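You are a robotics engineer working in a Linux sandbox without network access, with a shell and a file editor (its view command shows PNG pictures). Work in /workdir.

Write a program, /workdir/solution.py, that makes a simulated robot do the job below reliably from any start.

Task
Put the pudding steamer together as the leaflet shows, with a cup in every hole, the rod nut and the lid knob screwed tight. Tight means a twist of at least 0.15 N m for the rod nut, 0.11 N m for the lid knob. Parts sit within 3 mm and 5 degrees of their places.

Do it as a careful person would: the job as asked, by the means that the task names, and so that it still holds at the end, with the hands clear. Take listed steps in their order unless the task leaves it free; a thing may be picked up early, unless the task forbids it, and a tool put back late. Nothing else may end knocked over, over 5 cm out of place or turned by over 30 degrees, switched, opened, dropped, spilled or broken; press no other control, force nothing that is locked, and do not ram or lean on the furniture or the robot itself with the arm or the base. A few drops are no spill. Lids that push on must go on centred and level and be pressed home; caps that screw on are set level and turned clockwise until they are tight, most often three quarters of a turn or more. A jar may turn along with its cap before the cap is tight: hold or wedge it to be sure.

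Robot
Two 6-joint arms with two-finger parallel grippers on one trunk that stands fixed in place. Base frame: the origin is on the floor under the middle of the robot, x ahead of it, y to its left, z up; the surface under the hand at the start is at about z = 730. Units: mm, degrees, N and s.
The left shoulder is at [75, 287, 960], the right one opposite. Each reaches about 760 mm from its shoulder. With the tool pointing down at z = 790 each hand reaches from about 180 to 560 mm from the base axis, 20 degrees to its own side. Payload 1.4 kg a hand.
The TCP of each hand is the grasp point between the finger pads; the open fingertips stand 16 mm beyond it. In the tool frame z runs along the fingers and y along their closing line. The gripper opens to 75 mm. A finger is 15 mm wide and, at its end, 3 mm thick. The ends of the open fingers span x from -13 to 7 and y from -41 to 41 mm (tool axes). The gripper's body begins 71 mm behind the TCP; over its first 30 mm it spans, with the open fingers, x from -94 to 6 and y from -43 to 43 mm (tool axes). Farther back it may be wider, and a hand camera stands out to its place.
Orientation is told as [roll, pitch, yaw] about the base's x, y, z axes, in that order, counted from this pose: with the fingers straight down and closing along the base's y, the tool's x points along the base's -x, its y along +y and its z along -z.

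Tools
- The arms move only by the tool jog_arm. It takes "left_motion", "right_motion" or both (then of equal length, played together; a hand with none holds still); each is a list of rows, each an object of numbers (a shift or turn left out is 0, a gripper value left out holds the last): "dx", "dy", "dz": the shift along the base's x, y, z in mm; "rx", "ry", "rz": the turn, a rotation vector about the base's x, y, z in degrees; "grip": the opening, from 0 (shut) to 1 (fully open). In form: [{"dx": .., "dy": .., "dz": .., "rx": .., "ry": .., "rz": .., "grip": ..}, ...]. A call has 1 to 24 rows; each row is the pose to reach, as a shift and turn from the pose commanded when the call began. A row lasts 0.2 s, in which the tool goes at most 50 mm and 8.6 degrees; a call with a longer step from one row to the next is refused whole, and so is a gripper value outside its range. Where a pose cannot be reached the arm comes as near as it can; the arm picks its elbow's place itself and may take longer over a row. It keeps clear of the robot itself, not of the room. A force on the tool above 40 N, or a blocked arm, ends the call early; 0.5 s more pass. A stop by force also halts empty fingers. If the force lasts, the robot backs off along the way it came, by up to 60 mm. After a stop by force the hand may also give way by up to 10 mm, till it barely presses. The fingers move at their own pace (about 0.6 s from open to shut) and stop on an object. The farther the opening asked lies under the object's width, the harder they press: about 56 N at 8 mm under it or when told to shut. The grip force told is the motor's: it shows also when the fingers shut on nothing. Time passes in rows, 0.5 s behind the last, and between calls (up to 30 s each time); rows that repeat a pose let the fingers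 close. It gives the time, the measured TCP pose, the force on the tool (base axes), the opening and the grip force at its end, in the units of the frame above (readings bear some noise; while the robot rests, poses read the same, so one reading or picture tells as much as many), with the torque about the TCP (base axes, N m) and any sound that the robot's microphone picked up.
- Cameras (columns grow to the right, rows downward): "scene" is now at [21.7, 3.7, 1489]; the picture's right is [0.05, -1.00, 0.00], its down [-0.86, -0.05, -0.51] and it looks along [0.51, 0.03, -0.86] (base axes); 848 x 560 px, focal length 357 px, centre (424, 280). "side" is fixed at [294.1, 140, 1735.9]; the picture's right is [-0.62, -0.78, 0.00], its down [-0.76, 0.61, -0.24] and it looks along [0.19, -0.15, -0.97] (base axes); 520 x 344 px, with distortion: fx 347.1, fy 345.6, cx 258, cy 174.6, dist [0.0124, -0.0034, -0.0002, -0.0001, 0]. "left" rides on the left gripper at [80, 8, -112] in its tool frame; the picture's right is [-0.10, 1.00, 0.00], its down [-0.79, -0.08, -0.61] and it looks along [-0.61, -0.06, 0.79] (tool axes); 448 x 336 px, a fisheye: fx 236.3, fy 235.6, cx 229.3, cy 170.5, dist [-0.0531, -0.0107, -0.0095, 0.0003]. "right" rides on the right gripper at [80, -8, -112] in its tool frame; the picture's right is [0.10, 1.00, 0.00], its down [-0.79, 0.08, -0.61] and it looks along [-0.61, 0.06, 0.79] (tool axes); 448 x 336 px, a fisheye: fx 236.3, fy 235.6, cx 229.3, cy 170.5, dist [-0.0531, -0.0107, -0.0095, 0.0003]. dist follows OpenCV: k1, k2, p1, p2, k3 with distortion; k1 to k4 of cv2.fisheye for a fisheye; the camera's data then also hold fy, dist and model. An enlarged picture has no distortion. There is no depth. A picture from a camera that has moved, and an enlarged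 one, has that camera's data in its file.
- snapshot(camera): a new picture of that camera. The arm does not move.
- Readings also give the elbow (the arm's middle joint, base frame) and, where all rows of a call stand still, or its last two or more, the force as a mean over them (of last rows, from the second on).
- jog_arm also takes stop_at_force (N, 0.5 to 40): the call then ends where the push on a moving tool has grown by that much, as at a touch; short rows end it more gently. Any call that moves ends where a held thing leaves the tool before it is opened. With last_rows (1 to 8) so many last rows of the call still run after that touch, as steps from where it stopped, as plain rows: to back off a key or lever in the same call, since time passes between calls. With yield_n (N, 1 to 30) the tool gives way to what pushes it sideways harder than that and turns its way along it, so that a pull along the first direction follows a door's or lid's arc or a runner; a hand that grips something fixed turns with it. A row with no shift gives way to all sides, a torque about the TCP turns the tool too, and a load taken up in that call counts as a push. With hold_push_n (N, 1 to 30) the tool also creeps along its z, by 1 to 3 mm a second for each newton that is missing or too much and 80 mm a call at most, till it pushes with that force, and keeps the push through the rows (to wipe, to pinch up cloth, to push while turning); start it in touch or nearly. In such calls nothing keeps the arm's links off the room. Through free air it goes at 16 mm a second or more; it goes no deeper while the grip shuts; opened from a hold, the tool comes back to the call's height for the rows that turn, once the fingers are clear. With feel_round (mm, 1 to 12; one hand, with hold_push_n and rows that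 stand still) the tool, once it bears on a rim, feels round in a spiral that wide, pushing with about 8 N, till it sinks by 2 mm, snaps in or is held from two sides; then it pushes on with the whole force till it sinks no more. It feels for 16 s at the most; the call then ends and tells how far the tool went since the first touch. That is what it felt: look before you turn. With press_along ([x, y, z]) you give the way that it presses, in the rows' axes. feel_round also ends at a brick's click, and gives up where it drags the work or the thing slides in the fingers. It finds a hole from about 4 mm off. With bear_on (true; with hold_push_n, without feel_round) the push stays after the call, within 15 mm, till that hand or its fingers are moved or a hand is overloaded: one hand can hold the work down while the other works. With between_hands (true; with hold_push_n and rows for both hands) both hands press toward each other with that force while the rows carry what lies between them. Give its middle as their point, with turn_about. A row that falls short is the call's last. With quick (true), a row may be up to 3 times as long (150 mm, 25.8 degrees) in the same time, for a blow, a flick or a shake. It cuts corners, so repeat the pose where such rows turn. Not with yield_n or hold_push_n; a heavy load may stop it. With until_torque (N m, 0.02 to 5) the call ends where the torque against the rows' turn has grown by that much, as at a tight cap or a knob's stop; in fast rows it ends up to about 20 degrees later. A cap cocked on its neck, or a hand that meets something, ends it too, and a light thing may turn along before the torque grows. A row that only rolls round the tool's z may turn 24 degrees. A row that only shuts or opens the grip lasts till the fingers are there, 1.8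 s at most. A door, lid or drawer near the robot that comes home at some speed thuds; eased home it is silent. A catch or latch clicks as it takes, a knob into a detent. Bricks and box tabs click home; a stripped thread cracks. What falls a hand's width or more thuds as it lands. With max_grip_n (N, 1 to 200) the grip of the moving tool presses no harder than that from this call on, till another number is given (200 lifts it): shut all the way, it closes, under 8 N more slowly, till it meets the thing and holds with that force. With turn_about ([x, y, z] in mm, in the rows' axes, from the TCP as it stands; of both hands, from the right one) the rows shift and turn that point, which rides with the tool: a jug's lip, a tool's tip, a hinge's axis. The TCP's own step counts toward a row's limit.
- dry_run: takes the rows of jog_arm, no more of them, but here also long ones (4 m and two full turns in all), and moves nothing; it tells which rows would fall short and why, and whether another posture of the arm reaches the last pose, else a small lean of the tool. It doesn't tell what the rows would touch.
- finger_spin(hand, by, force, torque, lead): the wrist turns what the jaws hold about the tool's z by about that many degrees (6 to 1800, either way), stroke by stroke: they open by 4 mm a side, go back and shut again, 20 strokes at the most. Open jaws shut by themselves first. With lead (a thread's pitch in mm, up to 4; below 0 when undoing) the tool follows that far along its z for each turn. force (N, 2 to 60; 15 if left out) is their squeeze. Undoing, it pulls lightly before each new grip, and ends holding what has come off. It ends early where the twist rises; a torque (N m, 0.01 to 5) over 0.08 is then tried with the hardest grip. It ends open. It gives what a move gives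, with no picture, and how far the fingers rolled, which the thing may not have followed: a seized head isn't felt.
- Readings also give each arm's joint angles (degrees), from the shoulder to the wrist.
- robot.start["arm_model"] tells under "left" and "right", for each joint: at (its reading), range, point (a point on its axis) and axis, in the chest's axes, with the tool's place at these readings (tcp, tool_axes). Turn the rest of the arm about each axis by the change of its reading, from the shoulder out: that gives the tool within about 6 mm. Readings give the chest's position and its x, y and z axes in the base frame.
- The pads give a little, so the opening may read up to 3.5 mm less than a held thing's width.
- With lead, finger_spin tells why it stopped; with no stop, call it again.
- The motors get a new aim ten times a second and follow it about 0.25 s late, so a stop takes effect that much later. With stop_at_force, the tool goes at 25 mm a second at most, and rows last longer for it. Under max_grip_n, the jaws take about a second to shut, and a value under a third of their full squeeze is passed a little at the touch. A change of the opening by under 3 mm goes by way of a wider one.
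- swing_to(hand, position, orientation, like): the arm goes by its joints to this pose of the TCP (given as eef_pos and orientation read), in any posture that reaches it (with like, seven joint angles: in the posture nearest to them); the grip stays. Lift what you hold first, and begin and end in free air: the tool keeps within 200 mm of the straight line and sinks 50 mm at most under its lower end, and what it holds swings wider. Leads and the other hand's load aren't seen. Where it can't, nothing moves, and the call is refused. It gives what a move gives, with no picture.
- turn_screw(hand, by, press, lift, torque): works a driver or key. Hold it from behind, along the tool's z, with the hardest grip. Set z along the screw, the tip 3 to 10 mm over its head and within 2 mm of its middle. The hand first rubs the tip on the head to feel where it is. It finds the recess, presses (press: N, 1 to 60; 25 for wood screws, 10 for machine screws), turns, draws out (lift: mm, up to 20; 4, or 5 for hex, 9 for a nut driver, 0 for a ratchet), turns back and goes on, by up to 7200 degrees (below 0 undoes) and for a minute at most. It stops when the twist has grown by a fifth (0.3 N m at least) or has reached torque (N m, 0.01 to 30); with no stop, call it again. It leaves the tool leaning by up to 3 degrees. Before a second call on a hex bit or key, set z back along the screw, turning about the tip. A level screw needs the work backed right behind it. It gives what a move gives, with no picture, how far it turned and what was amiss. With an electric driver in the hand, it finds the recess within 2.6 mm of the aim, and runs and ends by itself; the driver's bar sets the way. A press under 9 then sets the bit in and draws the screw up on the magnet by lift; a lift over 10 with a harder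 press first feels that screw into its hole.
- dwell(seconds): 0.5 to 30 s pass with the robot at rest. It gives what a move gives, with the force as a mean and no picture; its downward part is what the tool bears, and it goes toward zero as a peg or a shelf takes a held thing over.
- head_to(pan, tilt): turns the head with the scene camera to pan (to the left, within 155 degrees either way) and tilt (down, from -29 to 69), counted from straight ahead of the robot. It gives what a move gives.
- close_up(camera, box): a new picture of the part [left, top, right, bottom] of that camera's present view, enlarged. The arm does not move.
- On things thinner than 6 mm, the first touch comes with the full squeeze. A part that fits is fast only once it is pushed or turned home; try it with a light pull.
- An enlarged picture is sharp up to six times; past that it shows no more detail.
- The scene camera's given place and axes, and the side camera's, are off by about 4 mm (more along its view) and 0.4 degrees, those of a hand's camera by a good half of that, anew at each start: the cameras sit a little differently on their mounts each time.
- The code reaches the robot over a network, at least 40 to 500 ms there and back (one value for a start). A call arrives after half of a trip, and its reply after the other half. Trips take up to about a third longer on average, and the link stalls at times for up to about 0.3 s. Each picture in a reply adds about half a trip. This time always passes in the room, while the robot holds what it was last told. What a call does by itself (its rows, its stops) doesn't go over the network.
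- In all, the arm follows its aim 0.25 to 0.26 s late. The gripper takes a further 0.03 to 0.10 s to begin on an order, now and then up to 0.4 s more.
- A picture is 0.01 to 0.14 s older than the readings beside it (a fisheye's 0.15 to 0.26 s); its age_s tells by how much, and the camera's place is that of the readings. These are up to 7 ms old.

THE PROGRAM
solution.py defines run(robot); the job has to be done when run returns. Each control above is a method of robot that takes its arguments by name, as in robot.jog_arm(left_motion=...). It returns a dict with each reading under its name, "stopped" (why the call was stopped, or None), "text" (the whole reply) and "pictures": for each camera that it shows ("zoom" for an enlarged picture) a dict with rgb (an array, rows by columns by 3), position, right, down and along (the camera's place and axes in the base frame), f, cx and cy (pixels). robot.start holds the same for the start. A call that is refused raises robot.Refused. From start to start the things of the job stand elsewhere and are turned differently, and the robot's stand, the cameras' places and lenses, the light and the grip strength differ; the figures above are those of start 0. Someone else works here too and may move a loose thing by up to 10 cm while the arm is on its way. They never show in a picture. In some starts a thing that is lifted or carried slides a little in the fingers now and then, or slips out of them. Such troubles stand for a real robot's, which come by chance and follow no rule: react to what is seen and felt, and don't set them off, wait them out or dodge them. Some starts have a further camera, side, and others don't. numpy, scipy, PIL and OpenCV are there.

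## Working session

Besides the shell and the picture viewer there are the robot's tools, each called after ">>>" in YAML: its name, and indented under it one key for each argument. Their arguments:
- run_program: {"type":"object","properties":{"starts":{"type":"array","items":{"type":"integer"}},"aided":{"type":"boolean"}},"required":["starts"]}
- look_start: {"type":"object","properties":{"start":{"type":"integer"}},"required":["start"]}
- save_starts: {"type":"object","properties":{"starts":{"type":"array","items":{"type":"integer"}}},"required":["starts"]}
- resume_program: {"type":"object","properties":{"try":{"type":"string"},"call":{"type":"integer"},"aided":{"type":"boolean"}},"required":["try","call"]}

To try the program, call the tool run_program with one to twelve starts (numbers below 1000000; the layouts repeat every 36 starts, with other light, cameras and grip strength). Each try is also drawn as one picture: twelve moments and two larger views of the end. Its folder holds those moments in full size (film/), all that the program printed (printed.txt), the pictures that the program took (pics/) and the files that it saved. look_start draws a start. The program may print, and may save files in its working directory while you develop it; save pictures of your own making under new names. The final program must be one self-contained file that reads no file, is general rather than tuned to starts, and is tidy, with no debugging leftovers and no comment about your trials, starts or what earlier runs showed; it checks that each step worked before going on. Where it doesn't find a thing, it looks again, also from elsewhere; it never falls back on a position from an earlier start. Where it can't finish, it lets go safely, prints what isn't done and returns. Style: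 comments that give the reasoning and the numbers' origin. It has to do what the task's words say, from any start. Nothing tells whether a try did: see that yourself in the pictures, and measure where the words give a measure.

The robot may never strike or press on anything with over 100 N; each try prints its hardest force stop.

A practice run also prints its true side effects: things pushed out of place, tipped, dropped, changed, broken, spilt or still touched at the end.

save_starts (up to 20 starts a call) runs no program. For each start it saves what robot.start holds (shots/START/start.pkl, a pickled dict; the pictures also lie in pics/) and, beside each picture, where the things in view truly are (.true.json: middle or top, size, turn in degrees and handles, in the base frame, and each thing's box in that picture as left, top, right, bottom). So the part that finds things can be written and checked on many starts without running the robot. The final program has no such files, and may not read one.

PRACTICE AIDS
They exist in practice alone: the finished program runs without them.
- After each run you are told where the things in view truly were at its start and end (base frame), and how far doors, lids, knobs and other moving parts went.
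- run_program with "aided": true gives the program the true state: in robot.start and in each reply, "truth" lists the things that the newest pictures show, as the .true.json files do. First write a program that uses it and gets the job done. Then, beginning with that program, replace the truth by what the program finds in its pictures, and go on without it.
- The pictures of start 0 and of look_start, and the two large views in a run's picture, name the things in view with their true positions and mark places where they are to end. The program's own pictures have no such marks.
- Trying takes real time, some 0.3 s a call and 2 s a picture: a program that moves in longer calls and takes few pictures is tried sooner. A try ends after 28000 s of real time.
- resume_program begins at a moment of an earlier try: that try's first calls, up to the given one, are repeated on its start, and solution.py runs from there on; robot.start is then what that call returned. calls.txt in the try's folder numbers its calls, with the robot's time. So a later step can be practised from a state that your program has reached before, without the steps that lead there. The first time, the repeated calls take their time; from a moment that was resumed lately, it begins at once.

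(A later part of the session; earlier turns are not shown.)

```bash
cd /workdir/runs/018* && pwd && grep -v "_locate\|_held" log.txt | cut -c1-250; tail -1 calls.txt; grep _locate log.txt | tail -2
```

```text
/workdir/runs/018_start10
 426 seen 0 [-1.4 -1.3 2.4] -16.34 -12.66 gap 7.86 [('flat tier', [485.0, -124.0, 819.0], -103.0, 0, [810.0, 827.0]), ('rod nut', [485.0, -124.0, 843.0], 82.0, 0, [834.0, 852.0])]
 428 grip miss [-0.7 -0.3 -0.9 0.0 0.2 0.1] F [1.5 0.5 0.6] T [-2.0 8.0 0.0] 24.10 yaw -289.92
 430 turned miss [-1.4 -0.3 -2.4 -0.7 0.9 0.0] F [-2.0 -0.5 3.6] T [8.0 -7.0 2.0] 24.10 yaw -69.97
 435 seen 1 [-1.6 -1.5 2.4] -16.51 -13.20 gap 7.35 [('flat tier', [485.0, -124.0, 819.0], -103.0, 0, [810.0, 827.0]), ('rod nut', [485.0, -124.0, 842.0], -55.0, 0, [833.0, 851.0])]
 437 grip miss [0.8 1.7 3.4 0.1 -0.2 -0.1] F [0.1 0.0 2.3] T [2.0 -1.0 -4.0] 23.80 yaw -290.10
 439 turned miss [1.0 -2.0 1.7 -0.7 0.2 0.0] F [-1.1 -0.5 5.2] T [8.0 -1.0 0.0] 23.40 yaw -70.00
 444 seen 2 [-0.6 -1.6 2.4] -16.74 -13.98 gap 6.89 [('flat tier', [486.0, -124.0, 819.0], -104.0, 0, [810.0, 827.0]), ('rod nut', [486.0, -124.0, 842.0], 169.0, 0, [833.0, 851.0])]
 446 grip miss [0.4 1.2 1.5 0.3 -0.1 0.1] F [-1.6 0.0 -0.1] T [4.0 -2.0 2.0] 23.80 yaw -289.90
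 448 turned miss [0.4 -2.0 0.3 -0.8 0.6 0.2] F [-2.0 0.4 2.5] T [6.0 -13.0 5.0] 23.40 yaw -69.84
 453 seen 3 [-0.0 -1.6 2.4] -16.85 -14.46 gap 6.43 [('flat tier', [486.0, -124.0, 819.0], -104.0, 0, [810.0, 827.0]), ('rod nut', [486.0, -124.0, 841.0], 27.0, 0, [832.0, 850.0])]
 455 grip miss [-0.1 1.3 2.4 0.3 -0.1 0.0] F [-1.0 -0.5 -0.1] T [0.0 -4.0 -2.0] 23.80 yaw -289.97
 457 turned miss [0.2 -1.6 0.8 -0.7 0.5 0.2] F [-0.9 -1.2 3.7] T [2.0 -6.0 6.0] 23.80 yaw -69.82
 462 seen 4 [0.5 -1.6 2.4] -17.04 -14.82 gap 5.91 [('flat tier', [487.0, -124.0, 819.0], -105.0, 0, [810.0, 827.0]), ('rod nut', [487.0, -124.0, 841.0], -114.0, 0, [832.0, 850.0])]
 464 grip miss [-0.1 0.8 0.9 0.2 -0.0 0.1] F [-0.1 -0.8 0.7] T [3.0 4.0 -3.0] 24.10 yaw -289.94
 466 turned miss [0.4 -1.5 -0.5 -0.6 0.5 0.0] F [-1.0 -0.8 2.8] T [1.0 -3.0 3.0] 24.10 yaw -70.00
 471 seen 5 [1.0 -1.4 2.4] -17.47 -15.03 gap 5.37 [('flat tier', [487.0, -124.0, 819.0], -105.0, 0, [810.0, 827.0]), ('rod nut', [488.0, -124.0, 840.0], 106.0, 0, [831.0, 849.0])]
 473 grip miss [0.8 1.6 1.4 0.4 -0.0 0.0] F [-1.7 -0.5 0.7] T [0.0 -3.0 -6.0] 24.40 yaw -289.96
 475 turned miss [0.7 -1.2 0.3 -0.6 0.4 0.2] F [0.4 0.0 3.9] T [8.0 -2.0 1.0] 24.40 yaw -69.79
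 480 seen 6 [1.6 -0.9 2.4] -18.04 -17.16 gap 4.86 [('flat tier', [488.0, -123.0, 819.0], -107.0, 0, [810.0, 827.0]), ('rod nut', [488.0, -123.0, 840.0], -34.0, 0, [831.0, 849.0])]
 482 grip miss [0.3 2.0 0.1 0.3 -0.1 0.0] F [0.4 -0.4 -0.3] T [-2.0 2.0 -1.0] 24.40 yaw -289.96
 484 turned miss [0.8 -2.2 -0.9 -0.6 0.5 -0.2] F [-1.1 -1.0 2.7] T [7.0 -7.0 4.0] 24.40 yaw -70.20
 489 seen 7 [2.0 -0.9 2.4] -18.02 -17.50 gap 4.31 [('flat tier', [489.0, -123.0, 819.0], -107.0, 0, [810.0, 827.0]), ('rod nut', [489.0, -123.0, 839.0], -173.0, 0, [830.0, 848.0])]
 491 grip miss [0.7 1.1 1.3 0.4 -0.2 0.1] F [0.1 0.0 0.6] T [-4.0 3.0 3.0] 24.40 yaw -289.90
 493 turned miss [0.4 -1.9 -0.3 -0.6 0.4 -0.1] F [-1.7 -0.9 3.0] T [4.0 -5.0 3.0] 24.40 yaw -70.11
 498 seen 8 [2.6 -1.1 2.4] -18.19 -18.05 gap 3.89 [('flat tier', [489.0, -123.0, 819.0], -108.0, 0, [810.0, 827.0]), ('rod nut', [489.0, -123.0, 839.0], 49.0, 0, [830.0, 848.0])]
 500 grip miss [0.7 0.6 1.8 0.2 -0.2 -0.2] F [-0.3 -0.2 -0.4] T [-1.0 4.0 2.0] 24.10 yaw -290.21
 502 turned miss [0.4 -2.0 0.1 -0.6 0.4 0.0] F [-1.2 -0.8 3.3] T [3.0 -1.0 2.0] 23.40 yaw -69.99
 507 seen 9 [3.2 -1.5 2.4] -18.57 -18.46 gap 3.39 [('flat tier', [490.0, -123.0, 819.0], -108.0, 0, [810.0, 827.0]), ('rod nut', [490.0, -124.0, 838.0], -84.0, 0, [829.0, 847.0])]
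 509 grip miss [0.4 1.2 0.6 0.2 0.2 -0.0] F [0.3 0.2 0.1] T [-1.0 1.0 3.0] 23.80 yaw -290.03
 511 turned miss [0.2 -1.8 -0.3 -0.5 0.4 -0.1] F [2.0 0.9 3.8] T [4.0 -2.0 1.0] 23.40 yaw -70.09
 516 seen 10 [2.6 -0.9 2.4] -18.64 -19.83 gap 2.73 [('flat tier', [490.0, -123.0, 819.0], -110.0, 0, [810.0, 827.0]), ('rod nut', [490.0, -123.0, 838.0], 135.0, 0, [829.0, 847.0])]
 518 grip miss [-0.2 0.1 -0.0 0.1 0.2 -0.1] F [-0.6 -1.5 0.2] T [-2.0 0.0 0.0] 23.80 yaw -290.09
 520 turned miss [-1.1 -0.9 -2.1 -0.6 0.7 0.2] F [-3.8 -0.3 2.2] T [1.0 -11.0 5.0] 23.40 yaw -69.84
 525 seen 11 [2.5 -1.0 2.4] -19.14 -20.45 gap 2.29 [('flat tier', [490.0, -123.0, 819.0], -110.0, 0, [810.0, 827.0]), ('rod nut', [490.0, -123.0, 837.0], -8.0, 0, [828.0, 846.0])]
 527 grip miss [0.7 1.0 -1.7 0.3 -0.0 0.2] F [-0.6 -0.8 0.5] T [-1.0 3.0 -2.0] 24.10 yaw -289.81
 529 turned miss [-0.9 0.3 -2.1 -0.5 0.7 -0.0] F [1.8 1.8 3.3] T [7.0 -12.0 5.0] 24.10 yaw -70.02
 534 seen 12 [1.4 -0.5 2.4] -20.27 -24.18 gap 1.69 [('flat tier', [489.0, -122.0, 819.0], -114.0, 0, [810.0, 827.0]), ('rod nut', [489.0, -123.0, 837.0], -150.0, 0, [828.0, 846.0])]
 536 grip miss [-0.2 -0.3 0.2 0.1 0.2 0.1] F [-1.3 -1.3 -0.9] T [1.0 -2.0 1.0] 24.10 yaw -289.88
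 538 turned miss [-0.9 -1.1 -1.3 -0.6 0.9 0.1] F [-3.4 -0.5 1.9] T [7.0 -19.0 0.0] 24.10 yaw -69.95
 543 seen 13 [1.5 -0.5 2.4] -20.55 -24.73 gap 1.30 [('flat tier', [489.0, -122.0, 819.0], -114.0, 0, [810.0, 827.0]), ('rod nut', [489.0, -123.0, 836.0], 69.0, 0, [827.0, 845.0])]
 545 grip miss [0.3 1.1 0.1 0.4 -0.1 0.1] F [-0.7 0.2 -0.6] T [-3.0 -4.0 4.0] 24.10 yaw -289.94
 547 turned miss [-0.2 -1.2 -1.4 -0.6 0.5 -0.1] F [-1.7 -0.5 3.2] T [12.0 -11.0 1.0] 24.10 yaw -70.11
 552 seen 14 [1.0 0.4 2.4] -20.98 -26.49 gap 0.95 [('flat tier', [489.0, -121.0, 819.0], -116.0, 0, [810.0, 827.0]), ('rod nut', [489.0, -122.0, 836.0], -71.0, 0, [827.0, 845.0])]
 552 saved
552 909.2 s close_up
 543 014_locate right cam [0.2 0.1 0.2 0.0 0.0 0.0] boar:36:0.97 pan:64:0.72 foot:29:0.90 flat:145:0.81 cup:105:0.79 cup:59:0.85 cup:104:0.77 nut:136:0.88
 552 015_locate right cam [0.2 -0.1 -0.1 0.0 0.0 -0.0] boar:36:0.97 pan:65:0.66 foot:30:0.90 flat:131:0.80 cup:103:0.77 cup:61:0.84 cup:103:0.75 nut:136:0.86
```

```bash
cd /workdir; ls; ls src dev runs; wc -l src/*.py dev/*.py; cat src/s1_geometry.py src/s2_parts.py
```

```text
dev
pics
runs
shots
solution.py
src
start0
dev:
__pycache__
aid.py
ba.py
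base.py
bundle.pkl
dims.py
err0.py
err1.py
err2.py
err3.py
exp_nut1.py
exp_nut2.py
fit0.py
fit1.py
geo1.py
kin.py
lib.py
mont.py
odd.py
off.py
stiff.py
t1.py
t10.py
t2.py
t3.py
t4.py
t5.py
t6.py
t7.py
t8.py
t9.py
tr6.py

runs:
002_start0
003_start0
004_start0
004_start6
005_start6
006_start6
007_start6
008_start6
009_start0
010_start1
010_start10
010_start12
010_start15
010_start16
010_start17
010_start18
010_start19
010_start3
010_start8
011_start10
012_start10
013_start10
014_start10
015_start10
016_start10
017_start10
018_start10

src:
s1_geometry.py
s2_parts.py
s3_vision.py
s4_arm.py
s5_scene.py
s6_hands.py
   109 src/s1_geometry.py
   221 src/s2_parts.py
   226 src/s3_vision.py
   239 src/s4_arm.py
    47 src/s5_scene.py
   200 src/s6_hands.py
    62 dev/aid.py
    49 dev/ba.py
    84 dev/base.py
    58 dev/dims.py
    41 dev/err0.py
    18 dev/err1.py
    20 dev/err2.py
    10 dev/err3.py
    21 dev/exp_nut1.py
    17 dev/exp_nut2.py
    93 dev/fit0.py
    24 dev/fit1.py
    21 dev/geo1.py
    38 dev/kin.py
    38 dev/lib.py
    12 dev/mont.py
    14 dev/odd.py
     6 dev/off.py
     9 dev/stiff.py
    10 dev/t1.py
    25 dev/t10.py
    17 dev/t2.py
    18 dev/t3.py
    36 dev/t4.py
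    26 dev/t5.py
    19 dev/t6.py
    32 dev/t7.py
    13 dev/t8.py
    20 dev/t9.py
     6 dev/tr6.py
  1899 total
import itertools

import cv2
import numpy as np

# ======================================================================================
# Geometry. Poses are 4 x 4 matrices; lengths are in mm and angles in degrees.
# ======================================================================================

UP = np.array([0.0, 0.0, 1.0])
DOWN = np.diag([-1.0, 1.0, -1.0])  # the tool's axes at orientation [0, 0, 0]
RANDOM = np.random.default_rng(0)


class Trouble(Exception):
    """A step did not work; the message says what was seen or felt."""


def turn(vector):
    """Rotation matrix of a rotation vector."""
    return cv2.Rodrigues(np.radians(np.asarray(vector, float)))[0]


def turn_of(matrix):
    """Rotation vector of a rotation matrix."""
    return np.degrees(cv2.Rodrigues(np.ascontiguousarray(matrix))[0].ravel())


def rx(angle):
    return turn([angle, 0, 0])


def ry(angle):
    return turn([0, angle, 0])


def rz(angle):
    return turn([0, 0, angle])


def pose(rotation=np.eye(3), place=(0, 0, 0)):
    result = np.eye(4)
    result[:3, :3], result[:3, 3] = rotation, place
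    return result


def inverse(frame):
    return pose(frame[:3, :3].T, -frame[:3, :3].T @ frame[:3, 3])


def carry(frame, points):
    """Points given in a frame, told in that frame's parent."""
    return np.asarray(points, float) @ frame[:3, :3].T + frame[:3, 3]


def shifted(frame, shift):
    return pose(frame[:3, :3], frame[:3, 3] + shift)


def turned(frame, rotation, pivot):
    return pose(rotation @ frame[:3, :3], rotation @ (frame[:3, 3] - pivot) + pivot)


def nudged(frame, step, pivot=None):
    """A pose after a step of three shifts and three turns, the turns about the pivot."""
    return shifted(turned(frame, turn(step[3:]), frame[:3, 3] if pivot is None else pivot), step[:3])


def step_between(start, end):
    return np.r_[end[:3, 3] - start[:3, 3], turn_of(end[:3, :3] @ start[:3, :3].T)]


def length(vector):
    return float(np.linalg.norm(vector))


def unit(vectors):
    return vectors / (np.linalg.norm(vectors, axis=-1, keepdims=True) + 1e-12)


def heading(vector):
    return float(np.degrees(np.arctan2(vector[1], vector[0])))


def toward(angle):
    """The level unit vector with this heading."""
    return rz(angle)[:, 0]


def wrap(angle, period=360.0):
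    return (angle + period / 2) % period - period / 2


def lean_of(frame):
    """The angle between a pose's z axis and the vertical."""
    return float(np.degrees(np.arccos(np.clip(frame[2, 2], -1, 1))))


def swing(start, end):
    """The shortest rotation that takes one unit vector to another."""
    axis = np.cross(start, end)
    return turn(unit(axis) * np.degrees(np.arctan2(length(axis), start @ end)))


def tool_axes(yaw, pitch):
    """The tool's axes with the closing line level and the fingers pitched forward from straight down."""
    return rz(yaw) @ ry(-pitch) @ DOWN


# ======================================================================================
# The steamer's parts. Each is a solid of revolution with its origin in the middle of its
# underside; the sizes were measured on the parts in enlarged pictures.
# ======================================================================================

TABLE = 730.0  # the height of the surface, as given
BOARD_THICKNESS = 12.0
BOARD_HALF = np.array([170.0, 319.5])

# Columns of an edge point: where it is, the way its edge runs, the way into the face it bounds,
# a point just off the surface for testing sight, whether that face is the brighter side (+1),
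# the darker (-1) or either (0), and by how many mm the drawing may be off.
PLACE, TANGENT, INWARD, PROBE, SHADE, SLACK = slice(0, 3), slice(3, 6), slice(6, 9), slice(9, 12), 12, 13


def edge_rows(place, tangent, inward, probe, shade, slack):
    columns = np.broadcast_arrays(place, tangent, inward, place + probe)
    return np.c_[np.hstack(columns), np.tile([shade, slack], (len(place), 1))]


def ring(radius, height, kind, shade=0, slack=0.1, centre=(0, 0)):
    """A circular edge: round a face that looks up ("top"), a hole in one ("hole"), or a wall's lower end ("foot")."""
    angles = np.linspace(0, 2 * np.pi, int(np.clip(10 * np.sqrt(radius) - 8, 6, 80)), endpoint=False)
    out = np.stack([np.cos(angles), np.sin(angles), 0 * angles], 1)
    inward, probe = {"top": (-out, 0.5 * UP), "hole": (out, 0.5 * UP), "foot": (UP, 0.5 * out)}[kind]
    return edge_rows([*centre, height] + radius * out, np.cross(UP, out), inward, probe, shade, slack)


def line(start, end, inward, shade=0, slack=0.1, spacing=3.0):
    start, end = np.array(start, float), np.array(end, float)
    count = max(2, int(length(end - start) / spacing))
    places = start + (np.arange(count)[:, None] + 0.5) / count * (end - start)
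    return edge_rows(places, unit(end - start), inward, 0.5 * UP - 0.5 * np.array(inward), shade, slack)


def rectangle(near, far, half_width, height, **style):
    """The outline of a level face that runs along x."""
    corners = np.array([[near, -half_width, height], [far, -half_width, height],
                        [far, half_width, height], [near, half_width, height]])
    return np.concatenate([line(a, b, np.cross(UP, unit(b - a)), **style)
                           for a, b in zip(corners, np.roll(corners, -1, 0))])


class Shape:
    """A turned shape: its outline as (radius, height), its edges, and walls whose contours show."""

    def __init__(self, outline, edges, walls=(), holes=(), dome=()):
        self.outline, self.edges = np.array(outline, float), np.concatenate(edges)
        self.walls, self.holes, self.dome = walls, holes, np.array(dome, float)
        self.radius, self.height = self.outline.max(0)
        # A map, in mm by radius and height, of the distance to the shape with all under it filled in.
        solid = np.zeros((200, 150), np.uint8)
        for (r0, z0), (r1, z1) in zip(self.outline, self.outline[1:]):
            cv2.fillPoly(solid, [np.int32(np.round([(r0, 50), (r0, z0 + 50), (r1, z1 + 50), (r1, 50)]))], 1)
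        self.distances = cv2.distanceTransform(1 - solid, cv2.DIST_L2, 5) - cv2.distanceTransform(solid, cv2.DIST_L2, 5)

    def distance(self, points):
        """How far points (in the shape's axes) are from it; below zero inside, and true up to 50 mm."""
        radius, height = np.hypot(points[:, 0], points[:, 1]), points[:, 2]
        return self.distances[np.clip(height + 50.5, 0, 199).astype(int), np.clip(radius + 0.5, 0, 149).astype(int)]

    def edges_from(self, frame, eye):
        """All edge points, with the contours as they run when seen from the eye."""
        rows = [self.edges]
        local = carry(inverse(frame), eye)
        for (r0, z0), (r1, z1), shade, slack in self.walls:
            taper = (r1 - r0) / (z1 - z0)
            cosine = (r0 + taper * (local[2] - z0)) / (length(local[:2]) + 1e-9)
            if abs(cosine) < 1:
                for side in (-1, 1):
                    out = toward(heading(local) + side * np.degrees(np.arccos(cosine)))
                    rows.append(line(r0 * out + z0 * UP, r1 * out + z1 * UP, -out, shade, slack, 2.5))
        for below, corner, above in zip(self.dome, self.dome[1:], self.dome[2:]):
            # A dome's contour runs where the slope below a corner and the slope above it face different ways.
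            points = ring(*corner, "top", 0, 0.4)
            out, sight = -points[:, INWARD], local - points[:, PLACE]
            facing = [(out * sight).sum(1) * dz - sight[:, 2] * dr > 0 for dr, dz in (corner - below, above - corner)]
            points[:, INWARD] -= UP
            points[:, PROBE] += 0.5 * out
            rows.append(points[facing[0] != facing[1]])
        rows = np.concatenate(rows)
        axes = frame[:3, :3].T
        return np.c_[carry(frame, rows[:, PLACE]), rows[:, TANGENT] @ axes, rows[:, INWARD] @ axes,
                     carry(frame, rows[:, PROBE]), rows[:, SHADE:]]

    def hides(self, points, eye):
        """Whether the shape stands between each point and the eye (both in its own axes)."""
        rays, middle = eye - points, UP * self.height / 2 - points
        share = np.clip((rays * middle).sum(1) / (rays ** 2).sum(1), 0, 1)
        near = np.linalg.norm(middle - share[:, None] * rays, axis=1) < np.hypot(self.radius, self.height / 2)
        result = np.zeros(len(points), bool)
        if len(self.outline) < 2 or not near.any():
            return result
        (x, y, z), (dx, dy, dz) = points[near].T[:, :, None], rays[near].T[:, :, None]
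        (r0, z0), (r1, z1) = self.outline[:-1].T, self.outline[1:].T
        level = z0 == z1
        taper = (r1 - r0) / np.where(level, 1, z1 - z0)
        radius, growth = r0 + taper * (z - z0), taper * dz
        a, b, c = dx * dx + dy * dy - growth ** 2, x * dx + y * dy - radius * growth, x * x + y * y - radius ** 2
        with np.errstate(invalid="ignore", divide="ignore"):
            for sign in (-1, 1):
                t = np.where(level, (z0 - z) / dz, (-b + sign * np.sqrt(b * b - a * c)) / a)
                hit_x, hit_y, hit_z = x + t * dx, y + t * dy, z + t * dz
                reach = np.hypot(hit_x, hit_y)
                hit = (t > 0) & (t < 1) & np.where(level, (reach - r0) * (reach - r1) < 0, (hit_z - z0) * (hit_z - z1) < 0)
                for hole_x, hole_y in self.holes:
                    hit &= np.hypot(hit_x - hole_x, hit_y - hole_y) > HOLE_RADIUS
                result[near] |= hit.any(1)
        return result


HOLE_RADIUS = 21.8
HOLES = [41.0 * toward(angle)[:2] for angle in (0, 120, 240)]
STEAM_HOLES = [radius * toward(angle + side)[:2] for angle in (60, 180, 300)
               for radius, side in ((30, 0), (44, 0), (58, 0), (56, 14), (56, -14))]
DOME = [(75.9, 1), (74.2, 58.9), (71.1, 65.1), (64.3, 69.8), (55.6, 74.6), (42, 80.3), (22, 85.3), (3, 87)]


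def plate_edges(height):
    return ([ring(69, height, "top", 1)] + [ring(HOLE_RADIUS, height, "hole", 1, centre=hole) for hole in HOLES]
            + [ring(2, height, "hole", 1, 0.2, hole) for hole in STEAM_HOLES])


def bore_edges(height):
    """The mouth of the tube or of the flat tier's hub: a bright face, a chamfer and the dark bore."""
    return [ring(8, height, "top", 1), ring(5.6, height, "hole", 1, 0.15), ring(4.4, height - 1.3, "hole", 1, 0.15)]


SHAPES = {
    "board": Shape([(0, 0)], [rectangle(-BOARD_HALF[0], BOARD_HALF[0], BOARD_HALF[1], 0, slack=1.0, spacing=15)]),
    "pan": Shape([(0, 0), (72, 0), (74, 36), (80, 38), (81, 45.3), (79, 45.3), (78, 39), (72, 38), (71, 2), (0, 2)],
                 [ring(81, 45.3, "top", 1, 0.3)] + [rectangle(*ends, 19.5, 29.5, slack=0.8) for ends in ((-103, -60), (60, 103))]),
    "footed tier": Shape([(0, 23.7), (69, 23.7), (69, 25.7), (4, 25.7), (4, 92), (3, 93.4), (0, 93.4)],
                         plate_edges(25.7) + [ring(3, 93.4, "top", 1)], [((4, 28), (4, 91), 0, 0.1)], HOLES),
    "flat tier": Shape([(4.4, 0), (69, 0), (69, 2.2), (8, 2.2), (8, 16), (5.6, 16), (4.4, 14.7), (4.4, 0)],
                       plate_edges(2.2) + bore_edges(16), [((8, 3), (8, 16), 0, 0.1)], HOLES),
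    "cup": Shape([(0, 0), (16.6, 0), (21.2, 19.8), (24.7, 20), (24.7, 30), (25.5, 31.3), (23.9, 31.3), (23.9, 21), (20.4, 21),
                  (15.6, 1), (0, 1)],
                 [ring(25.6, 31.3, "top", 1, 0.2), ring(20.4, 21, "hole", 0, 0.2), ring(15.4, 1, "top", 0, 0.3),
                  ring(24.7, 20, "foot", 0, 0.4), ring(16.6, 0, "foot", 0, 0.4)],
                 [((16.6, 0), (21.2, 19.8), 0, 0.4), ((24.7, 20), (24.7, 30), 0, 0.4)]),
    "tube": Shape([(4.4, 0), (8, 0), (8, 40), (5.6, 40), (4.4, 38.7), (4.4, 0)],
                  bore_edges(40) + [ring(8, 0, "foot")], [((8, 1), (8, 39), 0, 0.1)]),
    "nut": Shape([(4.1, 0), (9, 0), (9, 5), (12.4, 5), (12.4, 17), (11.5, 17.7), (4.1, 17.7), (4.1, 0)],
                 [ring(12.3, 17.2, "top", 1, 0.4), ring(4.1, 17.7, "hole", 1), ring(12.4, 5, "foot", 0, 0.4),
                  ring(9, 0, "foot", 0, 0.2)], [((12.5, 5), (12.5, 17), 0, 0.3), ((9, 0), (9, 5), 0, 0.2)]),
    "lid": Shape(DOME + [(3, 98), (0, 98)], [ring(75.9, 1, "foot", 0, 0.4)], [(*DOME[:2], 0, 0.4)], dome=DOME),
    "knob": Shape([(0, 0), (10.8, 0), (10.8, 12), (16, 14), (16, 24.2), (13.1, 27.2), (0, 27.2)],
                  [ring(13.1, 27.2, "top"), ring(16, 24.2, "top"), ring(16, 14, "foot", -1, 0.3),
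                   ring(10.8, 0, "foot", -1, 0.3)], [((16, 14), (16, 24), -1, 0.1), ((10.8, 0), (10.8, 12), -1, 0.2)]),
}


# Upright posts that stand for what is not round, each as (x, y, radius, height): the pan's handles and the board's pegs.
POSTS = {"pan": [(side * x, y, 11, 30) for side in (-1, 1) for x in (80, 94) for y in (-10, 10)],
         "board": [(-110, y, 5, 12) for y in (-142, -202)]}


class Gripper:
    """The gripper at one opening, in the tool's axes. A finger is a three-cornered plate: its edge on the
    camera's side is straight, its end 10 mm wide and 3 mm thick, and its far edge slants back at 45 degrees."""

    def __init__(self, opening):
        self.half = opening / 2

    @staticmethod
    def thickness(depth):
        return np.interp(depth, [-50, -10, 16], [24, 7.7, 2.9])

    def edges_from(self, frame, eye):
        """The fingers' outline as the hand's camera sees it; this is only used in the tool's axes."""
        rows = []
        for side in (-1, 1):
            tip, knee, root = ([5.5, side * (self.half + self.thickness(z)), z] for z in (16, -10, -30))
            across = np.array([0, side, 0])
            rows += [line(tip, knee, -across, -1, 0.2, 1.5), line(knee, root, -across, -1, 0.3, 1.5),
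                     line([5.5, side * self.half, 16], tip, -UP, -1, 0.1, 0.5),
                     line([-4.5, side * self.half, 16], [-40, side * self.half, -20], across, -1, 0.3)]
        return np.concatenate(rows)

    def hides(self, points, eye):
        """Whether a finger or the body, each grown by 1.5 mm, stands between each point and the eye."""
        blocks = [[((1, 0, 0), 7), ((0, 0, 1), 17.5), ((-1, 0, 1.1), 24), ((0, -side, 0), 1.5 - self.half),
                   ((0, side, 0.3), self.half + 9.2), ((0, 0, -1), 70)] for side in (-1, 1)]
        blocks.append([((1, 0, 0), 9), ((-1, 0, 0), 96), ((0, 1, 0), 65), ((0, -1, 0), 65), ((0, 0, 1), -56), ((0, 0, -1), 200)])
        result = np.zeros(len(points), bool)
        for block in blocks:
            normals, limits = (np.array(column, float) for column in zip(*block))
            rate = (eye - points) @ normals.T + 1e-9
            crossing = (limits - points @ normals.T) / rate
            result |= np.where(rate < 0, crossing, 0).max(1).clip(0) < np.where(rate > 0, crossing, 1).min(1).clip(None, 1)
        return result

    def points(self):
        """Points on the fingers, the body and the camera, for keeping clear of things."""
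        rim = [(5.5, z) for z in range(16, -57, -8)] + [(-4.5 - s, 16 - s) for s in range(0, 45, 5)] + [(-64, -38), (-80, -48)]
        fingers = [(x, side * (self.half + outer * self.thickness(z)), z) for x, z in rim for side in (-1, 1) for outer in (0, 1)]
        body = itertools.product((-94, -70, -45, -20, 6), (-50, -25, 0, 25, 50), (-58, -100))
        camera = itertools.product((65, 82, 99), (-22, 0, 22), (-100, -118, -136))
        return np.array(fingers + list(body) + list(camera), float)


KNOWN = np.array([0.4, 0.4, 0.2, 0.15, 0.15, 0.3])  # the doubt in the pose of a part at rest that has been seen well


class Body:
    """Anything with a pose; a part also has a name and a shape."""

    def __init__(self, frame, name=None, shape=None):
        self.pose, self.name, self.shape = frame, name, shape or SHAPES.get(name)
        self.doubt = KNOWN  # standard deviations of the pose: three shifts and three turns, in the base's axes
        self.on = None  # the part it has been fitted to

    def place(self, height=0.0):
        """The point on its axis at this height."""
        return carry(self.pose, height * UP)

    def middle(self):
        return self.place(self.shape.height / 2)
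```

```bash
cd /workdir; cat src/s3_vision.py
```

```text
# ======================================================================================
# Seeing. Everything is measured in one way: the edges of known shapes are drawn into a
# picture, and the poses that are free are changed till they lie on the picture's edges.
# ======================================================================================

class Picture:
    """One picture with its lens, and its edges at several scales."""

    def __init__(self, data):
        self.rgb = np.asarray(data["rgb"])
        self.height, self.width = self.rgb.shape[:2]
        self.focal = np.array([data["f"], data.get("fy", data["f"])], float)
        self.centre = np.array([data["cx"], data["cy"]], float) - 0.5  # told from a pixel's corner
        self.fisheye = data["dist"] if data.get("model") == "fisheye" else None
        left, _, right = np.linalg.svd(np.array([data["right"], data["down"], data["along"]]).T)
        self.pose = pose(left @ right, data["position"])
        # Brightness, and blue against red: the hue tells steel from the board and from wood
        # even where they are equally bright. Red and green weigh most, as the board is blue.
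        red, green, blue = np.moveaxis(self.rgb.astype(np.float32), 2, 0)
        self.tones = np.dstack([0.5 * red + 0.4 * green + 0.1 * blue, 0.9 * (blue - red)])
        self.slopes = self.slopes_of(self.tones, 0.8)
        self.fields = {}

    @staticmethod
    def slopes_of(tones, blur):
        smooth = cv2.GaussianBlur(tones, (0, 0), blur)
        return np.dstack([cv2.Scharr(smooth, cv2.CV_32F, 1, 0), cv2.Scharr(smooth, cv2.CV_32F, 0, 1)]) / 32

    def field(self, level):
        """Edge directions at 1 / 2^level of the size: two channels unsigned, two signed."""
        if level not in self.fields:
            tones = self.tones
            for _ in range(level):
                tones = cv2.pyrDown(tones)
            slopes = self.slopes_of(tones, 0.7)
            across, along = slopes[..., :2], slopes[..., 2:]
            power = (slopes ** 2).sum(2) + 4.0 ** 2  # grain gives slopes of up to about 4 levels a pixel
            field = np.dstack([(across ** 2 - along ** 2).sum(2) / power, 2 * (across * along).sum(2) / power,
                               across[..., 0] / np.sqrt(power), along[..., 0] / np.sqrt(power)])
            self.fields[level] = cv2.GaussianBlur(field, (0, 0), 0.8)
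        return self.fields[level]

    def project(self, points):
        """Pixels of points given in the camera's axes; those out of the lens's field land far outside."""
        flat, depth = points[..., :2], points[..., 2:]
        if self.fisheye is None:
            return np.where(depth > 5, self.centre + self.focal * flat / np.maximum(depth, 5), -1e4)
        radius = np.linalg.norm(flat, axis=-1, keepdims=True) + 1e-9
        angle = np.arctan2(radius, depth)
        bent = angle * (1 + sum(k * angle ** (2 * i + 2) for i, k in enumerate(self.fisheye)))
        return np.where(angle < 1.0, self.centre + self.focal * flat * bent / radius, -1e4)  # black from 1.03 rad on

    def inside(self, pixels, margin=3):
        return ((pixels > margin) & (pixels < [self.width - 1 - margin, self.height - 1 - margin])).all(-1)


def sample(image, pixels):
    """Values of an image at a two-dimensional array of pixels."""
    return cv2.remap(image, pixels.astype(np.float32), None, cv2.INTER_LINEAR, borderMode=cv2.BORDER_CONSTANT)


class Freedom:
    """How some bodies may have moved together: each column of the basis is one standard deviation."""

    def __init__(self, bodies, basis, pivot=None):
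        self.bodies = bodies
        self.pivot = bodies[0].pose[:3, 3].copy() if pivot is None else pivot
        basis = np.asarray(basis, float)
        self.basis = np.diag(basis)[:, basis > 0] if basis.ndim == 1 else basis


class Fit:
    """The poses that make the drawn edges of some parts meet the edges in pictures from one camera.
    Screens only hide things. Minor freedoms are too small to be searched; they only take up small errors."""

    def __init__(self, pictures, camera, parts, freedoms, screens=(), minor=()):
        self.pictures, self.camera, self.parts, self.screens = pictures, camera, list(parts), list(screens)
        self.freedoms, self.major = list(freedoms) + list(minor), len(freedoms)
        self.columns = np.cumsum([0] + [freedom.basis.shape[1] for freedom in self.freedoms])
        self.state = np.zeros(self.columns[-1])  # in standard deviations
        self.spread = np.eye(len(self.state))
        self.views = []

    def pose_of(self, body, minor=True):
        result = body.pose
        for index in reversed(range(len(self.freedoms) if minor else self.major)):
            freedom, state = self.freedoms[index], self.state[self.columns[index]:self.columns[index + 1]]
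            if body in freedom.bodies:
                result = nudged(result, freedom.basis @ state, freedom.pivot)
        return result

    def draw(self):
        """Find the edge points in sight, their pixels, and how these move with the state."""
        camera = self.pose_of(self.camera)
        eye, to_camera = camera[:3, 3], inverse(camera)
        poses = {body: self.pose_of(body) for body in self.parts + self.screens}
        edges = [part.shape.edges_from(poses[part], eye) for part in self.parts]
        owner = np.repeat(np.arange(len(edges)), [len(rows) for rows in edges])
        edges = np.concatenate(edges)
        wanted = np.any([picture.inside(picture.project(carry(to_camera, edges[:, PLACE])))
                         for picture in self.pictures], axis=0)
        for body, frame in poses.items():
            if body in self.parts and isinstance(body.shape, Gripper):
                continue  # only its outline is drawn
            back = inverse(frame)
            wanted[wanted] = ~body.shape.hides(carry(back, edges[wanted, PROBE]), carry(back, eye))
        edges, owner = edges[wanted], owner[wanted]
        motion = np.zeros((len(edges), 3, len(self.state)))
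        for freedom, first, last in zip(self.freedoms, self.columns, self.columns[1:]):
            share = np.array([float(part in freedom.bodies) - (self.camera in freedom.bodies) for part in self.parts])
            lever = (edges[:, PLACE] - freedom.pivot)[:, :, None]
            swept = np.cross(np.radians(freedom.basis[3:])[None], lever, axis=1)
            motion[:, :, first:last] = share[owner, None, None] * (freedom.basis[:3] + swept)
        self.views = []
        for picture in self.pictures:
            pixels = picture.project(carry(to_camera, edges[:, PLACE]))
            seen = picture.inside(pixels)
            rows, pixels = edges[seen], pixels[seen]
            lens = np.stack([picture.project(carry(to_camera, rows[:, PLACE] + 0.01 * axis)) - pixels
                             for axis in np.eye(3)], axis=2) / 0.01
            normal = unit(np.einsum("nij,nj->ni", lens, rows[:, TANGENT])) @ [[0, 1], [-1, 0]]
            normal *= np.where(np.einsum("ni,nij,nj->n", normal, lens, rows[:, INWARD]) < 0, -1, 1)[:, None]
            self.views.append(dict(picture=picture, pixels=pixels, normal=normal, owner=owner[seen],
                                   motion=lens @ motion[seen], edges=rows,
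                                   noise=np.hypot(0.3, rows[:, SLACK] * np.linalg.norm(lens, axis=(1, 2)) / 1.4)))

    def score(self, steps, blur):
        """How well edges of the right direction lie under the drawn ones, for each trial step."""
        total, count = np.zeros(len(steps)), 0
        for view in self.views:
            if not len(view["pixels"]):
                continue
            every = slice(None, None, 1 + len(view["pixels"]) // 250)
            zoom = view["picture"].focal[0] / min(picture.focal[0] for picture in self.pictures)
            level = int(np.clip(np.round(np.log2(blur * zoom)), 0, 4))
            pixels = view["pixels"][every] + np.einsum("nij,kj->kni", view["motion"][every], steps, optimize=True)
            x, y = view["normal"][every].T
            shade = view["edges"][every, SHADE]
            wanted = np.stack([x * x - y * y, 2 * x * y, shade * x, shade * y], 1).astype(np.float32)
            total += sample(view["picture"].field(level), pixels / 2 ** level).reshape(len(steps), -1) @ wanted.ravel()
            count += len(wanted)
        return total / max(count, 1)

    def search(self):
        """Try random states from the whole doubt, then ever nearer round the best, on ever finer edges."""
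        self.draw()
        widest = min(picture.focal[0] for picture in self.pictures)
        rows = np.concatenate([np.einsum("ni,nij->nj", view["normal"], view["motion"])
                               * widest / view["picture"].focal[0] for view in self.views])
        if len(rows) < 8:
            return self
        rows[:, self.columns[self.major]:] = 0
        power, ways = np.linalg.eigh(rows.T @ rows / len(rows))
        power, ways = power[-self.columns[self.major]:], ways[:, -self.columns[self.major]:]
        effect = np.sqrt(np.maximum(power, 1e-9))  # pixels for one standard deviation along each way
        finest = widest / max(picture.focal[0] for picture in self.pictures)
        blur, seeds, width = max(effect.max() / 4, finest), np.zeros((1, len(effect))), 1.3 * np.ones(len(effect))
        tries = int(np.clip(150 * np.prod(np.maximum(effect / blur, 1)), 200, 5000))
        while True:
            steps = seeds[:, None] + RANDOM.normal(size=(len(seeds), tries, len(effect))) * width * (effect > blur / 3)
            steps[:, 0] = seeds
            steps = steps.reshape(-1, len(effect))
            merit = self.score(steps @ ways.T, blur) - 0.004 * ((self.state + steps @ ways.T) ** 2).sum(1)
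            order = np.argsort(-merit)
            kept = [order[0]]
            for index in order[1:300]:
                if len(kept) < 8 and np.linalg.norm((steps[kept] - steps[index]) * effect, axis=1).min() > 1.5 * blur:
                    kept.append(index)
            if blur < 0.75 * finest:
                break
            seeds, tries, width, blur = steps[kept], 120, np.minimum(0.7, 0.6 * blur / effect), blur * 0.6
        self.state = self.state + ways @ steps[order[0]]
        return self

    @staticmethod
    def match(view, reach):
        """Distance along each normal to the likeliest edge within reach, and that edge's strength."""
        offsets = np.linspace(-1, 1, 25) * reach[:, None]
        slopes = sample(view["picture"].slopes, view["pixels"][:, None] + offsets[..., None] * view["normal"][:, None])
        x, y = view["normal"].T[:, :, None, None]
        across, along = slopes[..., :2] * x + slopes[..., 2:] * y, slopes[..., 2:] * x - slopes[..., :2] * y
        strength = np.linalg.norm(across, axis=2)
        merit = np.sqrt(np.maximum(strength - np.linalg.norm(along, axis=2), 0))
        merit *= np.where(across[..., 0] * view["edges"][:, SHADE, None] < 0, 0.4, 1.0)
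        merit *= np.exp(-(offsets / reach[:, None]) ** 2)
        peak = (strength[:, 1:-1] >= strength[:, :-2]) & (strength[:, 1:-1] > strength[:, 2:])
        best, each = (merit[:, 1:-1] * peak).argmax(1) + 1, np.arange(len(reach))
        before, at, after = (strength[each, best + k] for k in (-1, 0, 1))
        fine = np.clip(0.5 * (before - after) / (before - 2 * at + after - 1e-9), -1, 1) * reach / 12
        found = peak[each, best - 1] & (at > 1.5 * np.linalg.norm(along[each, best], axis=1))
        return offsets[each, best] + fine, at * found

    def refine(self, reaches=(5, 3.5, 2.5, 2, 2)):
        """Least squares on the distances to the nearest edges; those far off count for little."""
        for reach in reaches:
            self.draw()
            self.views = [view for view in self.views if len(view["pixels"])]
            if not self.views:
                break
            for view in self.views:
                view["gap"], view["strength"] = self.match(view, reach + 1.5 * view["noise"])
                view["rows"] = np.einsum("ni,nij->nj", view["normal"], view["motion"])
            rows, gap, noise, strength, owner = (np.concatenate([view[key] for view in self.views])
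                                                 for key in ("rows", "gap", "noise", "strength", "owner"))
            # A part's errors go together, so however many points it has, they count as 30 at most.
            trust = strength ** 2 / (strength ** 2 + 5.0 ** 2)
            trust *= np.minimum(1, 30 / (np.bincount(owner, trust) + 1e-9))[owner] / noise ** 2
            step = np.zeros(len(self.state))
            for tolerance in (0.6 * reach, 0.4 * reach, 0.25 * reach, 0.2 * reach):
                weight = trust / (1 + ((gap - rows @ step) / (tolerance + 1.5 * noise)) ** 2) ** 2
                self.spread = np.linalg.inv(rows.T @ (rows * weight[:, None]) + np.eye(len(step)))
                step = self.spread @ (rows.T @ (weight * gap) - self.state)
            self.state = self.state + step
            for view in self.views:
                view["met"] = (view["strength"] > 2.5) & (abs(view["gap"] - view["rows"] @ step) < 0.4 + 1.5 * view["noise"])
        return self

    def count(self, part):
        return sum(int((view["owner"] == self.parts.index(part)).sum()) for view in self.views)

    def support(self, part):
        """The share of a part's edge points in sight that lie on an edge of the picture."""
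        met = sum(int(view["met"][view["owner"] == self.parts.index(part)].sum()) for view in self.views)
        return met / max(self.count(part), 10)
```

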